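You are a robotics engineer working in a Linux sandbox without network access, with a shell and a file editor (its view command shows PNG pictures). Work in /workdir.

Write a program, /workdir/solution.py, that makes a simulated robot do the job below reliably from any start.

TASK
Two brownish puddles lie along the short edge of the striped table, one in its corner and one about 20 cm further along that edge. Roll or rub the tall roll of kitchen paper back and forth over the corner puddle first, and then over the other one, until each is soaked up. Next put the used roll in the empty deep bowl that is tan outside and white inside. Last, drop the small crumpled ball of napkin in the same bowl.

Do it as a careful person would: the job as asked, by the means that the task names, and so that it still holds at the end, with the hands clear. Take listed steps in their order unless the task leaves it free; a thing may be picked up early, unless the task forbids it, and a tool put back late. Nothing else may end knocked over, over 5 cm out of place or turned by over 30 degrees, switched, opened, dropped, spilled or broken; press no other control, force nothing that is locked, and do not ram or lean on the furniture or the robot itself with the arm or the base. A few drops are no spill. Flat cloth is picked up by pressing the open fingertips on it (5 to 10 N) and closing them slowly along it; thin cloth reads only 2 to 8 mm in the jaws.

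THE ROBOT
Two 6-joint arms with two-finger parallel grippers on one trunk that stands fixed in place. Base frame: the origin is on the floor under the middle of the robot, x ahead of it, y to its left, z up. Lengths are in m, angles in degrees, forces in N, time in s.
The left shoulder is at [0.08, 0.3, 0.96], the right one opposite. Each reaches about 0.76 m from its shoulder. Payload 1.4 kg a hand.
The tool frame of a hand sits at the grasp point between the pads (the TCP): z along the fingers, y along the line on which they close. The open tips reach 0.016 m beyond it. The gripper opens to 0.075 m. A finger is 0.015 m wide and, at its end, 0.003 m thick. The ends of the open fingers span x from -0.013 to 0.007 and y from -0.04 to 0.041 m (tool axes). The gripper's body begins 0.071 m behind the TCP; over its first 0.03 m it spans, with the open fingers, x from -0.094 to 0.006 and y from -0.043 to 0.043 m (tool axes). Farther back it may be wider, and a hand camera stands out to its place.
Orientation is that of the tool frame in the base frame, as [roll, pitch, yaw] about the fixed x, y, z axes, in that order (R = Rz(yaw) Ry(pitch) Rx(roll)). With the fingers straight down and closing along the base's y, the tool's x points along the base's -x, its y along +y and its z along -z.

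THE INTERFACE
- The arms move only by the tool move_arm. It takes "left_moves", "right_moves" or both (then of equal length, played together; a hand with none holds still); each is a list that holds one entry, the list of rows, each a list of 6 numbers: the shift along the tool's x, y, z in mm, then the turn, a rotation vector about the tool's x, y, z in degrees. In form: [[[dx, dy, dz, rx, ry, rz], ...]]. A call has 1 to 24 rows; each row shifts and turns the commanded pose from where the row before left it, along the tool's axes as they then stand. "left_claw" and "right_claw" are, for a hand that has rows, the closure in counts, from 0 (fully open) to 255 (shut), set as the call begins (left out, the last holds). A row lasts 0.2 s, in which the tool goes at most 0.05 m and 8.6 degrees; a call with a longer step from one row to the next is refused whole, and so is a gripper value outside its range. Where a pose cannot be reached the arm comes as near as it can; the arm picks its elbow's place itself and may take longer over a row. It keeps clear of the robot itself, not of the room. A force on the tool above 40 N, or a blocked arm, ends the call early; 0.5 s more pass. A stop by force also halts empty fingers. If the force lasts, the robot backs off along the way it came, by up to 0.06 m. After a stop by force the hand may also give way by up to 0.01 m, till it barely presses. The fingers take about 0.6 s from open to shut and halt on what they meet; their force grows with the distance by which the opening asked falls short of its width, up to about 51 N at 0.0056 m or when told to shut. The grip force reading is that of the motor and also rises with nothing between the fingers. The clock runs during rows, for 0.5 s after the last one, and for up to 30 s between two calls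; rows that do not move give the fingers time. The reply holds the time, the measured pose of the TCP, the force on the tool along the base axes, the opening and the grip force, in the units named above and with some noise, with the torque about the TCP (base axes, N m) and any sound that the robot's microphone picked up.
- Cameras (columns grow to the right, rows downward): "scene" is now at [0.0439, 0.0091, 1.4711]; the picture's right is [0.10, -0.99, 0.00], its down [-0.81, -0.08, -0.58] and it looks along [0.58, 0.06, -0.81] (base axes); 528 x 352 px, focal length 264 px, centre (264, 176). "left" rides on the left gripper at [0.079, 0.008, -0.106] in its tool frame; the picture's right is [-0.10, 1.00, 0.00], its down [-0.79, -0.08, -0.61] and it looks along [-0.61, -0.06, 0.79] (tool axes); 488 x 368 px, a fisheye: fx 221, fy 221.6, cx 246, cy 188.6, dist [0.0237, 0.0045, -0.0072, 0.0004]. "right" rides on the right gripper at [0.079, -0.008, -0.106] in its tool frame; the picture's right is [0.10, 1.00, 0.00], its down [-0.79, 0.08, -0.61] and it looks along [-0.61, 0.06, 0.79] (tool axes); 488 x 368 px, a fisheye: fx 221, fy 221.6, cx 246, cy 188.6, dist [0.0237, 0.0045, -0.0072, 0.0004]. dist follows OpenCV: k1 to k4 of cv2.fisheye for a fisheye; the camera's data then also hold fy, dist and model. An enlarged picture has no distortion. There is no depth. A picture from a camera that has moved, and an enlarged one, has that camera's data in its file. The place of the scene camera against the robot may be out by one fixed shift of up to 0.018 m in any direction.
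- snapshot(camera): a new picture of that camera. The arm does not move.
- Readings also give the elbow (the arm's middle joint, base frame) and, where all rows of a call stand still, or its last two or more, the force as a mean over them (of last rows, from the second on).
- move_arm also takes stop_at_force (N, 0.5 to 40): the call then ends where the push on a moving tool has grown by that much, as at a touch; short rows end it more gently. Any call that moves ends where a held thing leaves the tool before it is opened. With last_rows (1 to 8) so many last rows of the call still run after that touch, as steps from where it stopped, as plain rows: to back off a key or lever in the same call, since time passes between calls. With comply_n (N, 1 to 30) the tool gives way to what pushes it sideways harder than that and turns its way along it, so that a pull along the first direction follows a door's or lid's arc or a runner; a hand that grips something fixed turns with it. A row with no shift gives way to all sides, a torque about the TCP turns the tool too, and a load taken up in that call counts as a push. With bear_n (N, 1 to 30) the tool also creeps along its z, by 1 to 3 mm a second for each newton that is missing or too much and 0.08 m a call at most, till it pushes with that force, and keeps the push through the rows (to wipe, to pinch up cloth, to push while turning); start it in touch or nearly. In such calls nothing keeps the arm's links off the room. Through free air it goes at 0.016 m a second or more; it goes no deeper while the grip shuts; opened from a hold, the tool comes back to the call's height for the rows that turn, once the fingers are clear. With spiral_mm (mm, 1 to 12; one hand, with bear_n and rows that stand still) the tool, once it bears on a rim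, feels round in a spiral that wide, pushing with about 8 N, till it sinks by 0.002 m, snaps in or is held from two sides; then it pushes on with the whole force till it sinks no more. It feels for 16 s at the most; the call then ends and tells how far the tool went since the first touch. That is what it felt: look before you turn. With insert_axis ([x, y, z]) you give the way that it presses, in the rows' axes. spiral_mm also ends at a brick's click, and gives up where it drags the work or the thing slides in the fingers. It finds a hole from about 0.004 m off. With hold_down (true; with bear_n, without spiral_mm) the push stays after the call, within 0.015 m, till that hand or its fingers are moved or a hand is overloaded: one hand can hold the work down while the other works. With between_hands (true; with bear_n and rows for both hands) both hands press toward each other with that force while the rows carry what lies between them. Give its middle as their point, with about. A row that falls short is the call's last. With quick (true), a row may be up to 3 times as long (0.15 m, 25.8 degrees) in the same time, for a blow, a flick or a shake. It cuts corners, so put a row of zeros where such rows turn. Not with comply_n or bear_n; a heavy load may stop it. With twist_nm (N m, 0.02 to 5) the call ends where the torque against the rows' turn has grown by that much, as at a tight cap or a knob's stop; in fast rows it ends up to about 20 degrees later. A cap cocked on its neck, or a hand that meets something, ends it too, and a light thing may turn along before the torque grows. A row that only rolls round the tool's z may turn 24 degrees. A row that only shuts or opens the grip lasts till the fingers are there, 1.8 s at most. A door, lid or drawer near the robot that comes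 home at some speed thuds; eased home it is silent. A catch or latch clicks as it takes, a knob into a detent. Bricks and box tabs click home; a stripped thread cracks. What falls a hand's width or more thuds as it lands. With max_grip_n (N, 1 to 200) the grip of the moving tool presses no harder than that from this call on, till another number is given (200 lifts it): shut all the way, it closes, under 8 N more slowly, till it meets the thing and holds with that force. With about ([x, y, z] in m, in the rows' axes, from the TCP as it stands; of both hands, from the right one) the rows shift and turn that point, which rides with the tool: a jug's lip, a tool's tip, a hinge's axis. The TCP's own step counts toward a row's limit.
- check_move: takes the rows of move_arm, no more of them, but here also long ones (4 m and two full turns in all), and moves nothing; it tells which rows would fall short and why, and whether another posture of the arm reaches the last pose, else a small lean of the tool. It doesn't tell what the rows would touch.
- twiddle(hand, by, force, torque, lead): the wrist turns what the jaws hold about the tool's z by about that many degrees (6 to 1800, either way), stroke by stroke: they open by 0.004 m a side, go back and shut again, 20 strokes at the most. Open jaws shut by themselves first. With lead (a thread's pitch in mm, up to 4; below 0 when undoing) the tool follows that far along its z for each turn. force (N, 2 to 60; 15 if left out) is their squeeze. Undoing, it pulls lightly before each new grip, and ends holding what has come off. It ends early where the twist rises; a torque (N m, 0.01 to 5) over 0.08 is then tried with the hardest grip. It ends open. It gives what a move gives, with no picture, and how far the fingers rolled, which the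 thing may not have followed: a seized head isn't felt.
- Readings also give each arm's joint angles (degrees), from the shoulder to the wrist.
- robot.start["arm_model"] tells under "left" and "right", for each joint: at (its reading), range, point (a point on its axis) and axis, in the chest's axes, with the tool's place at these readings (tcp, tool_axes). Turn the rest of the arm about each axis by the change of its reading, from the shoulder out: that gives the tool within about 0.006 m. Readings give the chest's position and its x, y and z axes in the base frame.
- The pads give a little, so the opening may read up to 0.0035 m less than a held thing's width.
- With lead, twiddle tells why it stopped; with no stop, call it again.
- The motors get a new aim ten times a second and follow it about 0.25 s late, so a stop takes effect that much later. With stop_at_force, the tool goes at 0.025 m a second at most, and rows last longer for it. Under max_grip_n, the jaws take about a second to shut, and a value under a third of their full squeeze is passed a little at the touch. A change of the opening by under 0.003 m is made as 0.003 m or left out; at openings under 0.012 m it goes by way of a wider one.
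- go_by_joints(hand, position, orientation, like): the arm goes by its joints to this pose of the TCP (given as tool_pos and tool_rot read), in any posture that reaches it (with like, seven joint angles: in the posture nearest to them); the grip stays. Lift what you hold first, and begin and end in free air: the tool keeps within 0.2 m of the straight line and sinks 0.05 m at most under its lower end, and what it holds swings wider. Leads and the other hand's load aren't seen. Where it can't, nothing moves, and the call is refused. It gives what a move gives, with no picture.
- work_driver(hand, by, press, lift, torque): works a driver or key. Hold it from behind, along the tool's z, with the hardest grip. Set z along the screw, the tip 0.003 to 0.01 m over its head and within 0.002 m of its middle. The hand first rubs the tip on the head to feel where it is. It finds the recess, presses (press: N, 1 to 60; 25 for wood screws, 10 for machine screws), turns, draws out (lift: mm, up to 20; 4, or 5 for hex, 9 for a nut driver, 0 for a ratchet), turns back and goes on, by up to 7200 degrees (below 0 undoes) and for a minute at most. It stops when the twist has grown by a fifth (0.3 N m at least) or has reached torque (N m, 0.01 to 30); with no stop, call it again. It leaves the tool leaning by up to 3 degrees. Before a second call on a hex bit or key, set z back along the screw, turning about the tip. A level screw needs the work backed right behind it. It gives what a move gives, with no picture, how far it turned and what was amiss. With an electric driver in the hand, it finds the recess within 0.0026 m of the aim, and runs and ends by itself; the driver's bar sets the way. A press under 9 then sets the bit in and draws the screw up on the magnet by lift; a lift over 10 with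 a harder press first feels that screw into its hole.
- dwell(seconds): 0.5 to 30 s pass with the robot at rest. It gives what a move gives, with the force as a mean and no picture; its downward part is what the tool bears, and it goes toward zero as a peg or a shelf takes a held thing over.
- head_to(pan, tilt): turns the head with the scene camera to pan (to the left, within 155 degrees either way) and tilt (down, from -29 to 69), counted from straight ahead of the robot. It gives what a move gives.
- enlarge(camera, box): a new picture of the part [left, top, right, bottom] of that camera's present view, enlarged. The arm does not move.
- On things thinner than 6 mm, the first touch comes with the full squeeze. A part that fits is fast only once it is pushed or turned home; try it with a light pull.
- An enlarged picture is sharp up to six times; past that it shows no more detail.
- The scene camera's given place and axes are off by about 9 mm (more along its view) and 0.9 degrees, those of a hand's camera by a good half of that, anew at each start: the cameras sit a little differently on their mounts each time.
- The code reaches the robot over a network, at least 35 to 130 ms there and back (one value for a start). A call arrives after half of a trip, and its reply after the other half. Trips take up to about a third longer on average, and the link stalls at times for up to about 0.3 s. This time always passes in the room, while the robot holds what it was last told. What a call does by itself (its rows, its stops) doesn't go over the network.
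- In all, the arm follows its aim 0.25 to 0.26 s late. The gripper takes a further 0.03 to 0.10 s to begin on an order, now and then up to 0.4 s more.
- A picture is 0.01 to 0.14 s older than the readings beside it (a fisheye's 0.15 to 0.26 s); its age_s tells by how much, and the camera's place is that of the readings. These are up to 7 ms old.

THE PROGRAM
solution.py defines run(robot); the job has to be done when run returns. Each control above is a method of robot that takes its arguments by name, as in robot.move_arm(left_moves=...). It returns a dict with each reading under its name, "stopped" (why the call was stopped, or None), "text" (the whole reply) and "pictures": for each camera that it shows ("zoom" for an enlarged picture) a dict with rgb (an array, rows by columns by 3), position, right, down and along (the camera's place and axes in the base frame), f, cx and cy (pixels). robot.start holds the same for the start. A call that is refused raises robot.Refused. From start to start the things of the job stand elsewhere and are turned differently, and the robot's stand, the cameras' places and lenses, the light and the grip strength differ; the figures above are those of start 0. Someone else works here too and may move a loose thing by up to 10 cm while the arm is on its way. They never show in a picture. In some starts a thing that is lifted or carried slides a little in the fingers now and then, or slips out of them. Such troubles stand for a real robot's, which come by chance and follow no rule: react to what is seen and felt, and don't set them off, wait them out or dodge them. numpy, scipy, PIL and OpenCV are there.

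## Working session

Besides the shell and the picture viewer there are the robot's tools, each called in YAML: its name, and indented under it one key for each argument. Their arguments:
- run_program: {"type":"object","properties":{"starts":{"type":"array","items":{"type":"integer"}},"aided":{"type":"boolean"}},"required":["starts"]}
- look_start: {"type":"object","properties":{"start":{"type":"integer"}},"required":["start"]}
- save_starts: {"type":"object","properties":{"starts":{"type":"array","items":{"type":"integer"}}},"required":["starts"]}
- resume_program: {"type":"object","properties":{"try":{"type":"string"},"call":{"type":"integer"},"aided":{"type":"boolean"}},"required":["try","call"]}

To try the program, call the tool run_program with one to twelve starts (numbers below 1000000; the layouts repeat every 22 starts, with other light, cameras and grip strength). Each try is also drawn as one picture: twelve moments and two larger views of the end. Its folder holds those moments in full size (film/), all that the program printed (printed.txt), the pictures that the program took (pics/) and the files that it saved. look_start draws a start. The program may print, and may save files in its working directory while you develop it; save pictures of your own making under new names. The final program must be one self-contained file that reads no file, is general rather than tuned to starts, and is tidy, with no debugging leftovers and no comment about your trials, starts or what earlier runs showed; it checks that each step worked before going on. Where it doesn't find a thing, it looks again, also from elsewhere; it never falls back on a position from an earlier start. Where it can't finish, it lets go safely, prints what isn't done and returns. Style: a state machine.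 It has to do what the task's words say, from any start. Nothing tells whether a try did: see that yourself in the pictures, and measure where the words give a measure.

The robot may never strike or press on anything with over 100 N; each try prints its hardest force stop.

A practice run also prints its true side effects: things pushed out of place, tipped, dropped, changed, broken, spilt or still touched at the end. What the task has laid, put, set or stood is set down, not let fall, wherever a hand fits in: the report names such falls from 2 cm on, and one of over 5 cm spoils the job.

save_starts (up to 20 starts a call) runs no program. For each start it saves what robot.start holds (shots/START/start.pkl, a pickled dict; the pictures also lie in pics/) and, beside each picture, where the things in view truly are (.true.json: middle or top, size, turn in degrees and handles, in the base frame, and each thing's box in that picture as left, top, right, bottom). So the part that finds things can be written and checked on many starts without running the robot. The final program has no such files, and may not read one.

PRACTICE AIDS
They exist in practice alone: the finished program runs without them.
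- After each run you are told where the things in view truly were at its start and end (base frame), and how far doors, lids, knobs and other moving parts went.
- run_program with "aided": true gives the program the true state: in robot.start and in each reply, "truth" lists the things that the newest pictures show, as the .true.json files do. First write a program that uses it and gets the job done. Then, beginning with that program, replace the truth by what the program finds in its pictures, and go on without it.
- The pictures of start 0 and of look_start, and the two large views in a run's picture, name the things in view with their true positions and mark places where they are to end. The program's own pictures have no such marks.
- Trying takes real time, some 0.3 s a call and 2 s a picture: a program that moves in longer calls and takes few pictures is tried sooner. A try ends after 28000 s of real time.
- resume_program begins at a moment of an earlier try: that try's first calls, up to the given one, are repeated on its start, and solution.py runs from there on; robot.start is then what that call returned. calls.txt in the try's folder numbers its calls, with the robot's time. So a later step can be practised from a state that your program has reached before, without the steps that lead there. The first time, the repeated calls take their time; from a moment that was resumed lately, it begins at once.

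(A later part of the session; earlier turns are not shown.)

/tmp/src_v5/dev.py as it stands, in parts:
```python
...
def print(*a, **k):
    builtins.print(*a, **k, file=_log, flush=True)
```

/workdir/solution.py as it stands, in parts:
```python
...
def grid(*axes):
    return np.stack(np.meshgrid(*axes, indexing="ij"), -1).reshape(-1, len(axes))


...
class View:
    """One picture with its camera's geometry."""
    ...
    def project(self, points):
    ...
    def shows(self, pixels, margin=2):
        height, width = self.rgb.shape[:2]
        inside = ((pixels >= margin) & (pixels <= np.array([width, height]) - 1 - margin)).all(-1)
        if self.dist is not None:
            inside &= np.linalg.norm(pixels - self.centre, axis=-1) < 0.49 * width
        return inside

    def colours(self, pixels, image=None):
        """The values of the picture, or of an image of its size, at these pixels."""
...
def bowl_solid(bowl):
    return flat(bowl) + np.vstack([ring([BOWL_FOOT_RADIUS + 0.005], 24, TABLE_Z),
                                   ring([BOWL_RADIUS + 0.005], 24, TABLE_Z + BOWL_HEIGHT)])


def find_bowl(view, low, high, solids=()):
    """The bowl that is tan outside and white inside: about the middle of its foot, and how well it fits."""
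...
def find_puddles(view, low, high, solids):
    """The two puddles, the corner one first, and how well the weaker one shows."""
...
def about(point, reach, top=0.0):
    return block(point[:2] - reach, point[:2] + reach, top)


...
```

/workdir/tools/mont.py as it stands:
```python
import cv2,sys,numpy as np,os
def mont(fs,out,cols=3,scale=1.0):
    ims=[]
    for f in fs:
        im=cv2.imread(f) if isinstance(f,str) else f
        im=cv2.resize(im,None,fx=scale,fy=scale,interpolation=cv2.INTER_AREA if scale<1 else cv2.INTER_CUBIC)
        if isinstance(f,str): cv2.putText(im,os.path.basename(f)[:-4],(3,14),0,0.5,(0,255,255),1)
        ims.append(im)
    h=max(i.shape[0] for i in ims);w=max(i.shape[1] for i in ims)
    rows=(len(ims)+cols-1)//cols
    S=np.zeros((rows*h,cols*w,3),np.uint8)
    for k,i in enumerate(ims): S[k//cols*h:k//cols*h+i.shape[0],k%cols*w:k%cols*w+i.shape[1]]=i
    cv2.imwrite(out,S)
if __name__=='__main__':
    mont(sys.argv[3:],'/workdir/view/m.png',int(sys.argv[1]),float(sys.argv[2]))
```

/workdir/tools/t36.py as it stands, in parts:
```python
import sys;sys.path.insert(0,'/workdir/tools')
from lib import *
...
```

View /workdir/view/m.png

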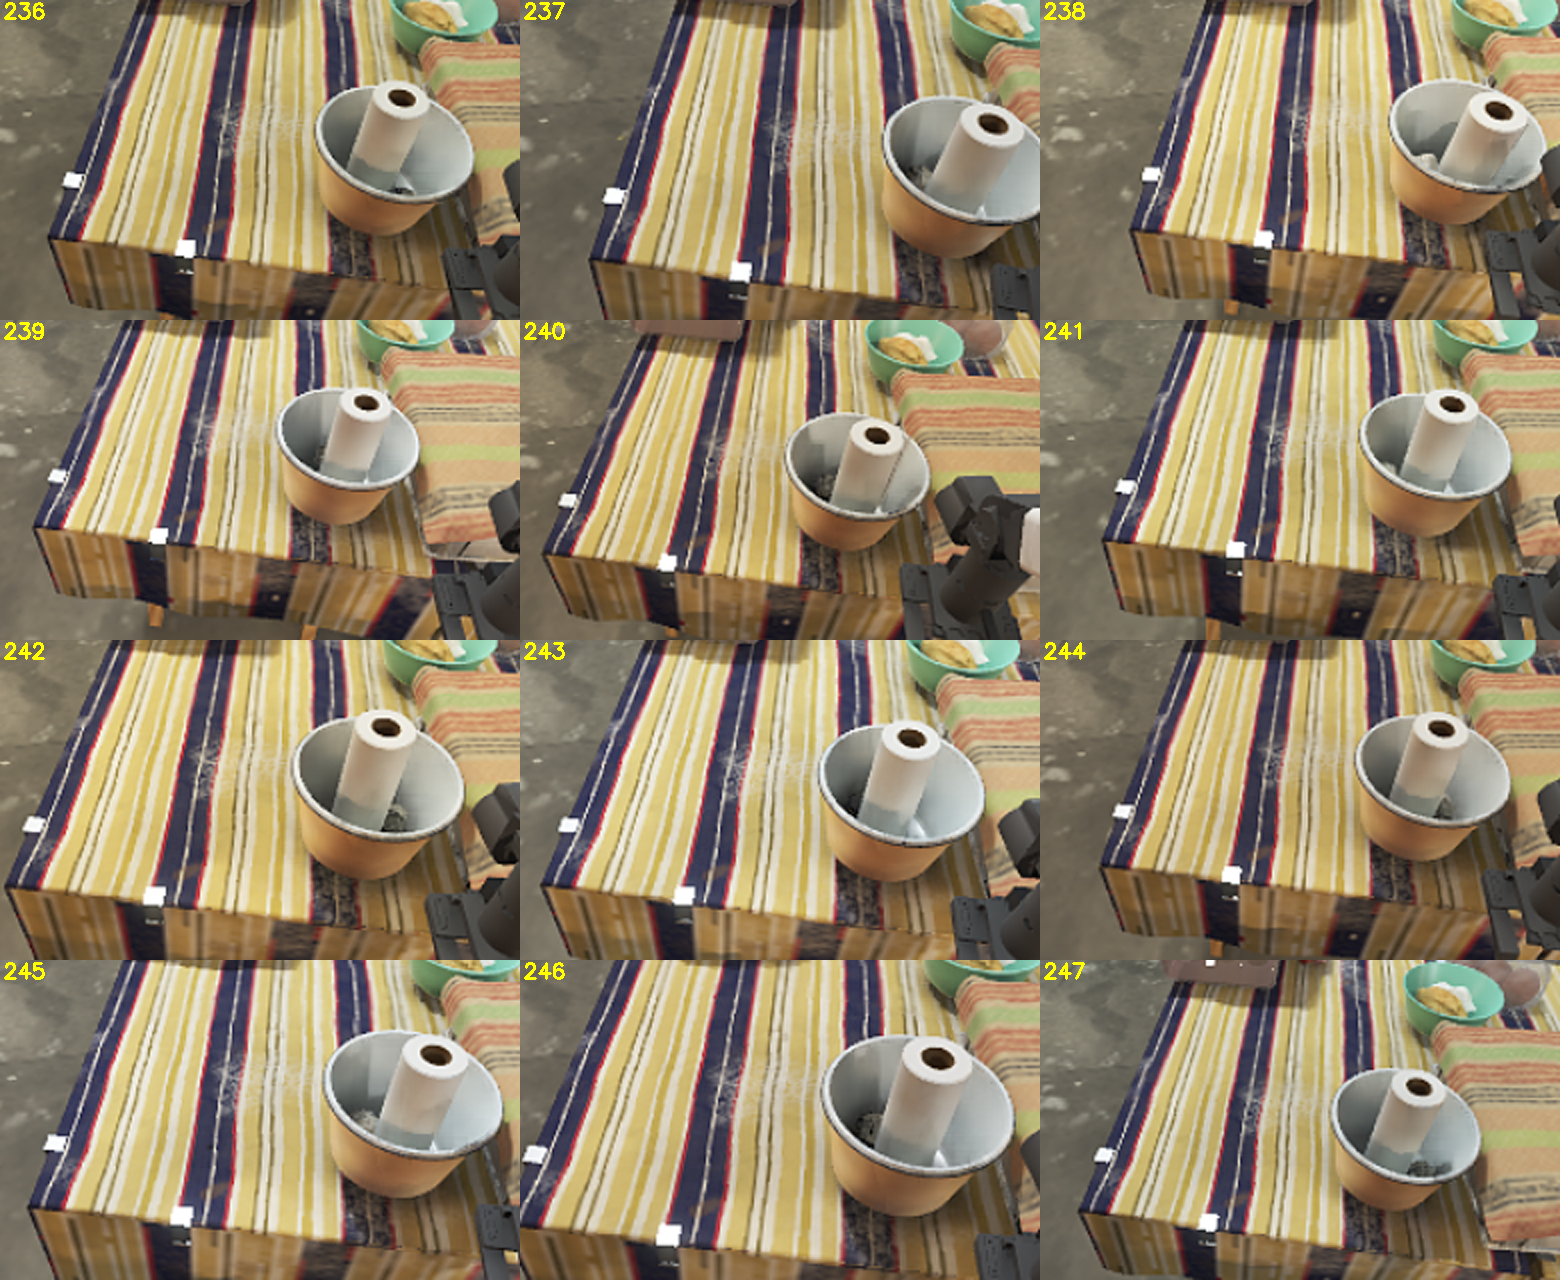

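```bash
cd /workdir && sed -n 205,232p runs/046_start240/calls.txt | tr '\n' ';'; echo; ls runs/046_start240/film; grep -h "  puddles" runs/039_start67/log.txt | head -2; cat > /tmp/w/res.py <<'EOF'
import sys, glob, json, cv2, numpy as np
sys.path.insert(0, '/workdir'); sys.path.insert(0, '/workdir/tools')
import solution as S
from mont import mont
def load(f):
    d = json.load(open(f[:-4] + '.json')); d['rgb'] = cv2.imread(f)[..., ::-1]
    return S.View(d)
ims = []
for d in sorted(glob.glob('/workdir/runs/043_*') + glob.glob('/workdir/runs/046_*')):
    zooms = sorted(glob.glob(d + '/pics/*_zoom.png'))
    first = load(zooms[0])
    bowl, _ = S.find_bowl(first, S.WORK_LOW, S.WORK_HIGH)
    p, fit = S.find_puddles(first, S.WORK_LOW - 0.06, S.WORK_HIGH, [S.bowl_solid(bowl)])
    pts = np.vstack([S.about(q, 0.06) for q in p])
    last = [v for v in map(load, zooms) if v.origin[2] > 1.4 and v.shows(v.project(pts)).all()][-1]
    mid = (p[0] + p[1]) / 2
    xs, ys = mid[0] + np.arange(0.07, -0.07, -0.001), mid[1] + np.arange(0.185, -0.185, -0.001)
    P = S.grid(xs, ys, [S.TABLE_Z]).reshape(len(xs), len(ys), 3)
    pair = [np.clip(v.colours(v.project(P), v.rgb), 0, 255).astype(np.uint8)[..., ::-1] for v in (first, last)]
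    im = np.ascontiguousarray(np.vstack([cv2.resize(pair[0], (370, 70)), pair[1]]))
    cv2.putText(im, d[-3:], (3, 16), 0, 0.55, (0, 255, 255), 2)
    ims.append(im)
mont(ims, '/workdir/view/m.png', 4, 1.1)
EOF
python3 /tmp/w/res.py
```

```text
205 226.3 s move_arm;206 227.2 s move_arm;207 228.0 s move_arm;208 229.7 s move_arm;209 232.1 s move_arm;210 232.2 s enlarge;211 233.9 s move_arm;212 233.9 s snapshot;213 234.0 s enlarge;214 234.2 s enlarge;215 234.6 s enlarge;216 239.6 s move_arm;217 239.7 s enlarge;218 240.6 s move_arm;219 240.7 s snapshot;220 244.7 s move_arm;221 245.4 s go_by_joints;222 247.2 s move_arm;223 248.1 s move_arm;224 251.2 s move_arm;225 251.3 s enlarge;226 251.8 s enlarge;227 257.2 s move_arm;228 258.2 s move_arm;229 258.9 s move_arm;230 259.7 s move_arm;231 259.7 s snapshot;232 262.5 s move_arm;
00_0s.png
01_20s.png
02_36s.png
03_59s.png
04_83s.png
05_102s.png
06_127s.png
07_150s.png
08_188s.png
09_234s.png
10_277s.png
11_343s.png
  puddles [array([0.472, 0.254, 0.85 ]), array([0.47 , 0.064, 0.85 ])] 0.8 rel [array([-68., 384.]), array([-70., 194.])]
  puddles [array([0.488, 0.264, 0.85 ]), array([0.49 , 0.074, 0.85 ])] 0.82 rel [array([-52., 394.]), array([-50., 204.])]
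```

View /workdir/view/m.png

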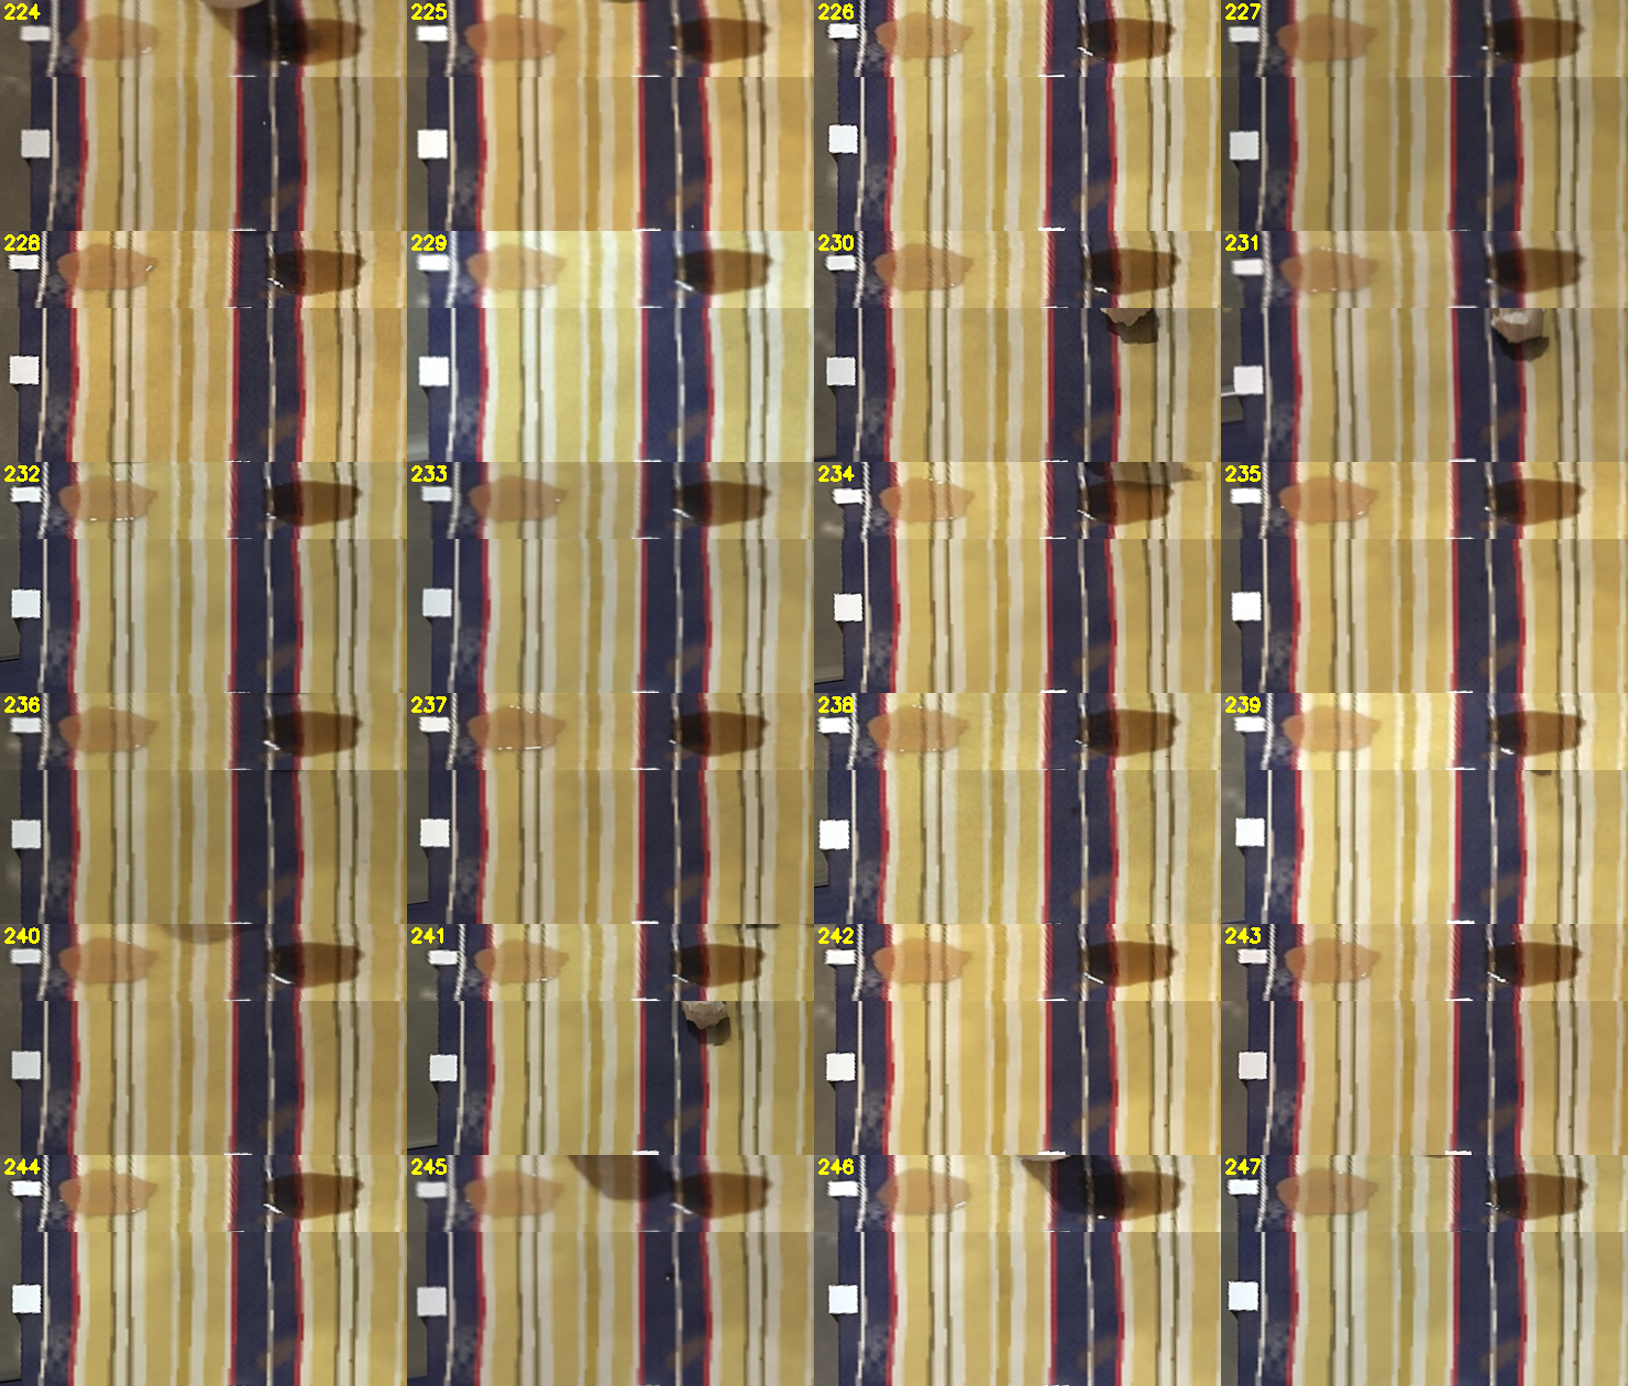

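View /workdir/runs/046_start240/film.png

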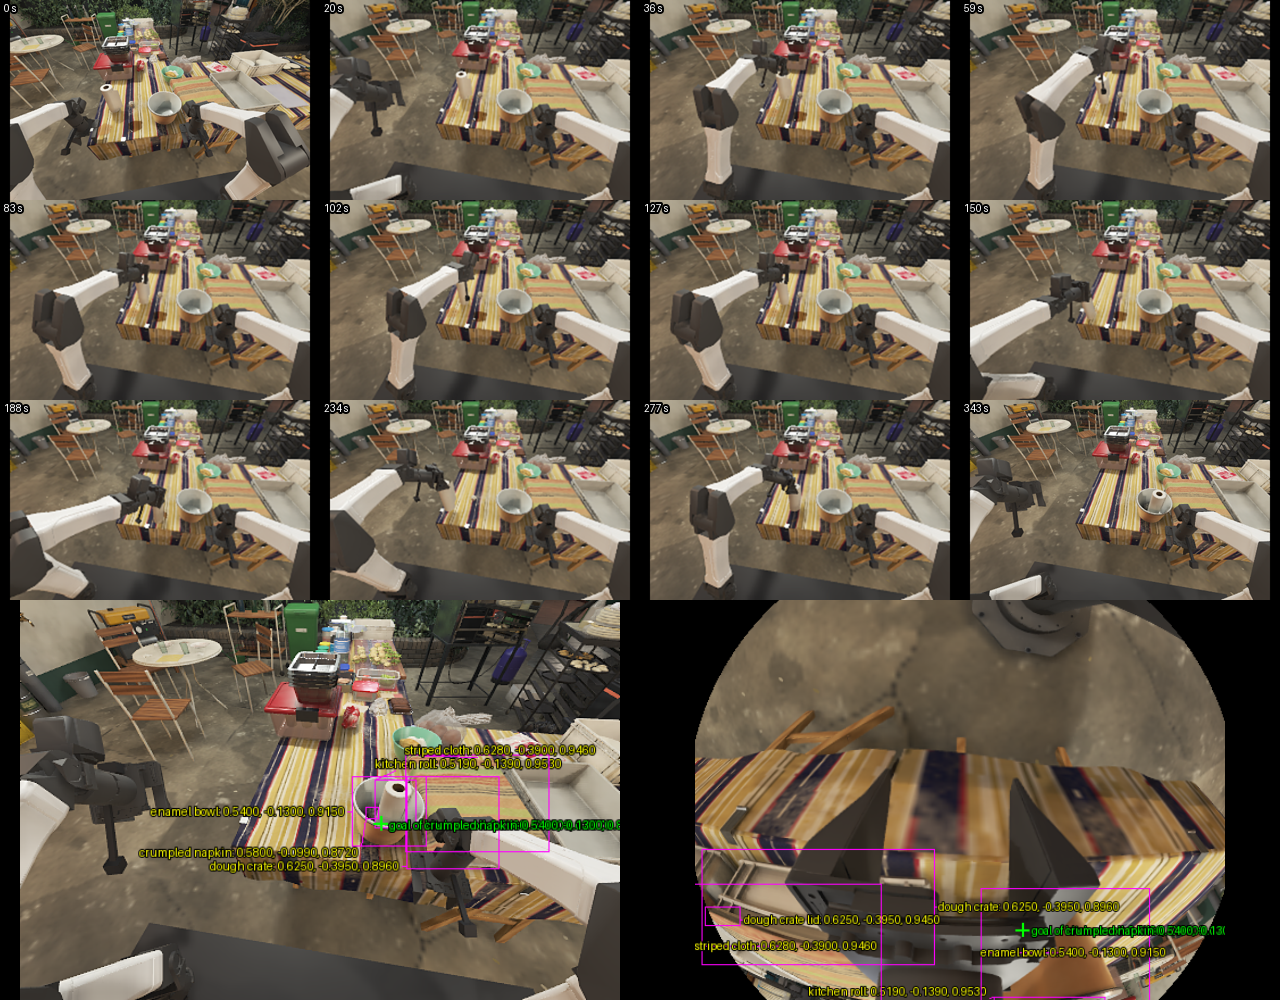

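```bash
cd /workdir && python3 - <<'EOF'
import glob, json, sys, cv2
sys.path.insert(0,'tools')
from mont import mont
calls=[l.split() for l in open('runs/046_start240/calls.txt') if l[0].isdigit()]
pc=[c for c in calls if c[-1] in ('enlarge','snapshot')]
fs=[f for f in sorted(glob.glob('runs/046_start240/pics/*.png')) if not f.split('/')[-1].startswith('000')]
print(len(pc),len(fs))
ims=[]
for c,f in zip(pc,fs):
    if 217<=int(c[0])<=226:
        im=cv2.resize(cv2.imread(f),(528,352)); cv2.putText(im,c[1]+' s',(3,20),0,0.7,(0,255,255),2); ims.append(im)
for f in sorted(glob.glob('runs/046_start240/pics/*.png'))[6:13]:
    print(f)
im=cv2.imread(sorted(glob.glob('runs/046_start242/pics/*_zoom.png'))[3]); cv2.putText(im,'242 before rubbing',(3,20),0,0.7,(0,255,255),2); ims.append(cv2.resize(im,(528,352)))
im=cv2.imread(sorted(glob.glob('runs/046_start242/pics/*_zoom.png'))[2]); cv2.putText(im,'242 before rubbing',(3,20),0,0.7,(0,255,255),2); ims.append(cv2.resize(im,(528,352)))
mont(ims,'view/m.png',3,1.0)
EOF
```

```text
63 63
runs/046_start240/pics/007_zoom.png
runs/046_start240/pics/008_zoom.png
runs/046_start240/pics/012_left.png
runs/046_start240/pics/016_left.png
runs/046_start240/pics/018_zoom.png
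runs/046_start240/pics/020_zoom.png
runs/046_start240/pics/021_zoom.png
```

View /workdir/view/m.png

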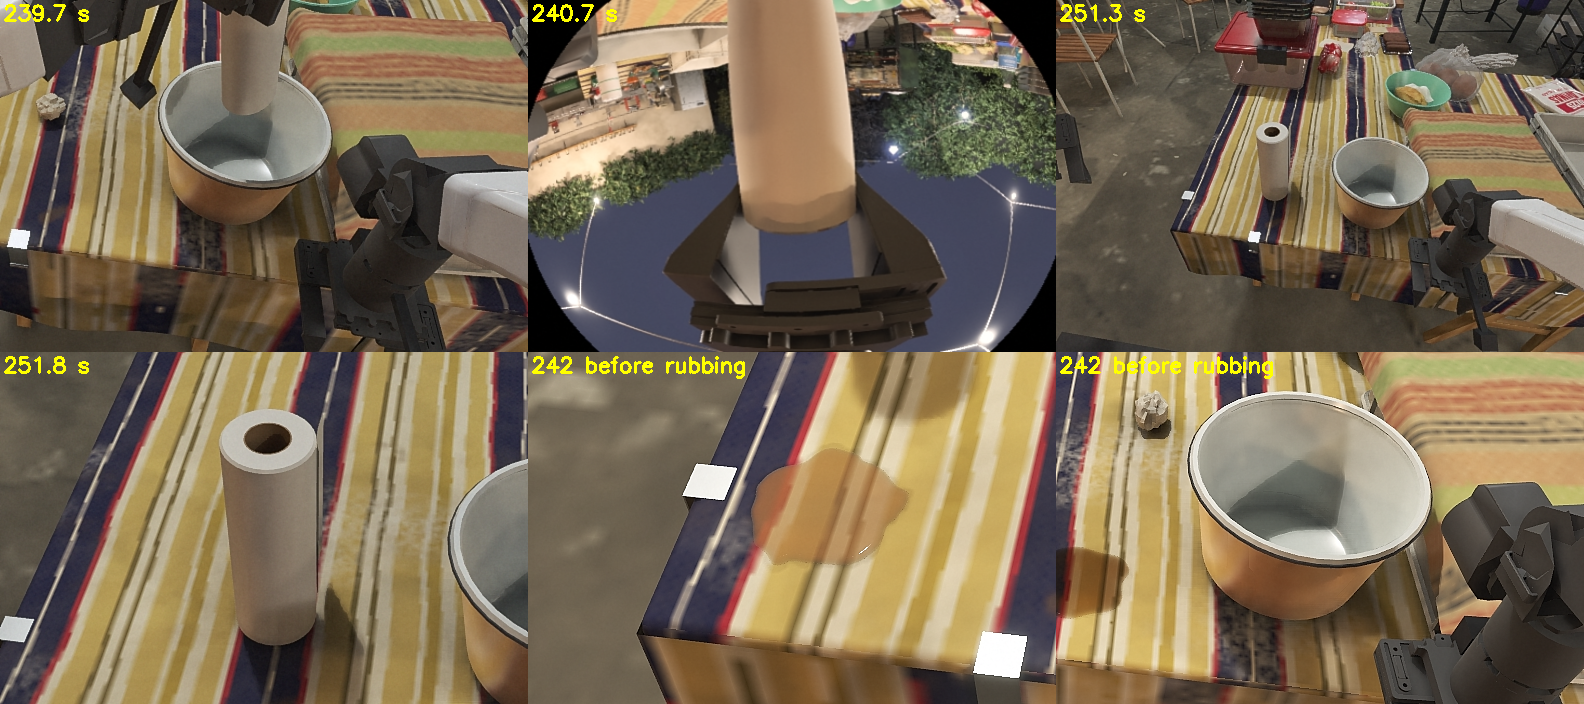

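```bash
cd /workdir && cat > /tmp/w/mark.py <<'EOF'
import sys, glob, json, cv2, numpy as np
sys.path.insert(0, '/workdir'); sys.path.insert(0, '/workdir/tools')
import solution as S
from mont import mont
def load(f):
    d = json.load(open(f[:-4] + '.json')); d['rgb'] = cv2.imread(f)[..., ::-1]
    return S.View(d)
ims = []
for d in ('/workdir/runs/046_start242', '/workdir/runs/046_start247'):
    zooms = sorted(glob.glob(d + '/pics/*_zoom.png'))
    first = load(zooms[0])
    bowl, _ = S.find_bowl(first, S.WORK_LOW, S.WORK_HIGH)
    p, fit = S.find_puddles(first, S.WORK_LOW - 0.06, S.WORK_HIGH, [S.bowl_solid(bowl)])
    last = [v for v in map(load, zooms) if v.origin[2] > 1.4 and v.shows(v.project(S.about(p[1], 0.08))).all()][-1]
    xs, ys = p[1][0] + np.arange(0.08, -0.08, -0.0004), p[1][1] + np.arange(0.08, -0.08, -0.0004)
    P = S.grid(xs, ys, [S.TABLE_Z]).reshape(len(xs), len(ys), 3)
    ims += [np.ascontiguousarray(np.clip(1.5 * v.colours(v.project(P), v.rgb), 0, 255).astype(np.uint8)[..., ::-1]) for v in (first, last)]
mont(ims, '/workdir/view/m.png', 4, 1.0)
EOF
python3 /tmp/w/mark.py; cmp solution.py runs/046_start247/solution.py && cmp solution.py runs/043_start224/solution.py && echo "solution.py is the tested file"; python3 tools/lint.py; grep -n -i 'debug\|truth\|open(\|pickle\|trial\|start [0-9]' solution.py; grep -n '#' solution.py | cut -c1-150
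```

```text
solution.py is the tested file
29:# ---- Geometry and cameras ----
258:# ---- The arm ----
260:# Balls that cover the hand: middle in the tool frame, and radius.
299:        self.least_gap = -1.0  # fingers that come closer than this have lost what they held
471:# ---- Fitting the roll to a picture ----
666:# ---- Finding things in pictures ----
812:    tint = chart.brown + 0.2 * chart.log[..., 0]  # the same in the light as in the arm's shadow
890:# ---- Moves among the things ----
892:# A shallow grip on the roll's end stays short of its flap. A deep one needs the flap to point away from the hand.
894:FULL_GRIP, GENTLE_GRIP = 200, 12  # newtons; a hard squeeze would shoot the ball out of the fingers
896:# The clear part of the table, counted from the corner puddle, and the height of what stands around it.
930:        self.roll = None  # the roll while it is out of the hand
931:        self.hold = None  # the roll while it is held, in the tool frame
932:        self.roll_sighting = None  # the scene camera's last view of the roll, with the roll as it fits that
1199:                extra = np.clip(extra + self.held.lowest - table, 0, 0.014)  # presses on where the foot has risen
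1342:# ---- The job ----
1345:BALL_LOW, BALL_HIGH = np.array([-0.075, -0.375]), np.array([0.35, 0.04])  # counted from the corner puddle
1443:STRAY_SPOTS = (0, 12, 50, 250, 250)  # wet square millimetres that count as dry, pass by pass
1444:SIDE_ON = -40  # the hand's turn at which the scene camera sees the held roll from the side
1453:        self.mishaps = Blocked, Lost, ValueError, robot.Refused  # a ValueError: a fit or plan had no solution
1456:        self.passes, self.tracks = 0, []  # of the puddle in hand: checked passes, and where it is still wet
1458:        self.misses = []  # places where the ball seemed to lie and did not
1459:        self.bowl_before = None  # the bowl's place and a picture of it, from before the ball is taken
```

View /workdir/view/m.png

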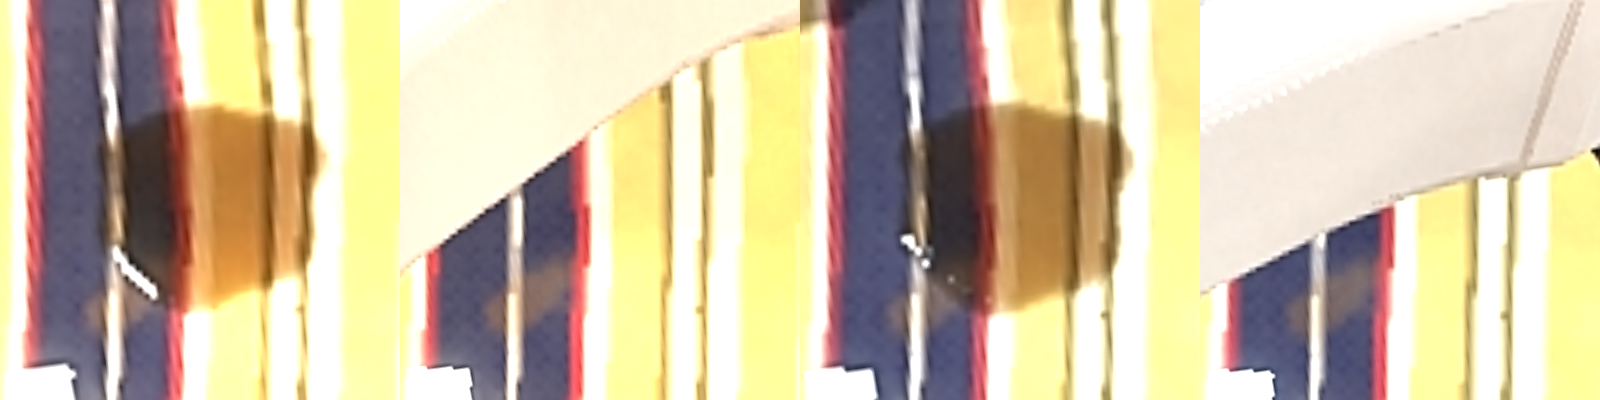

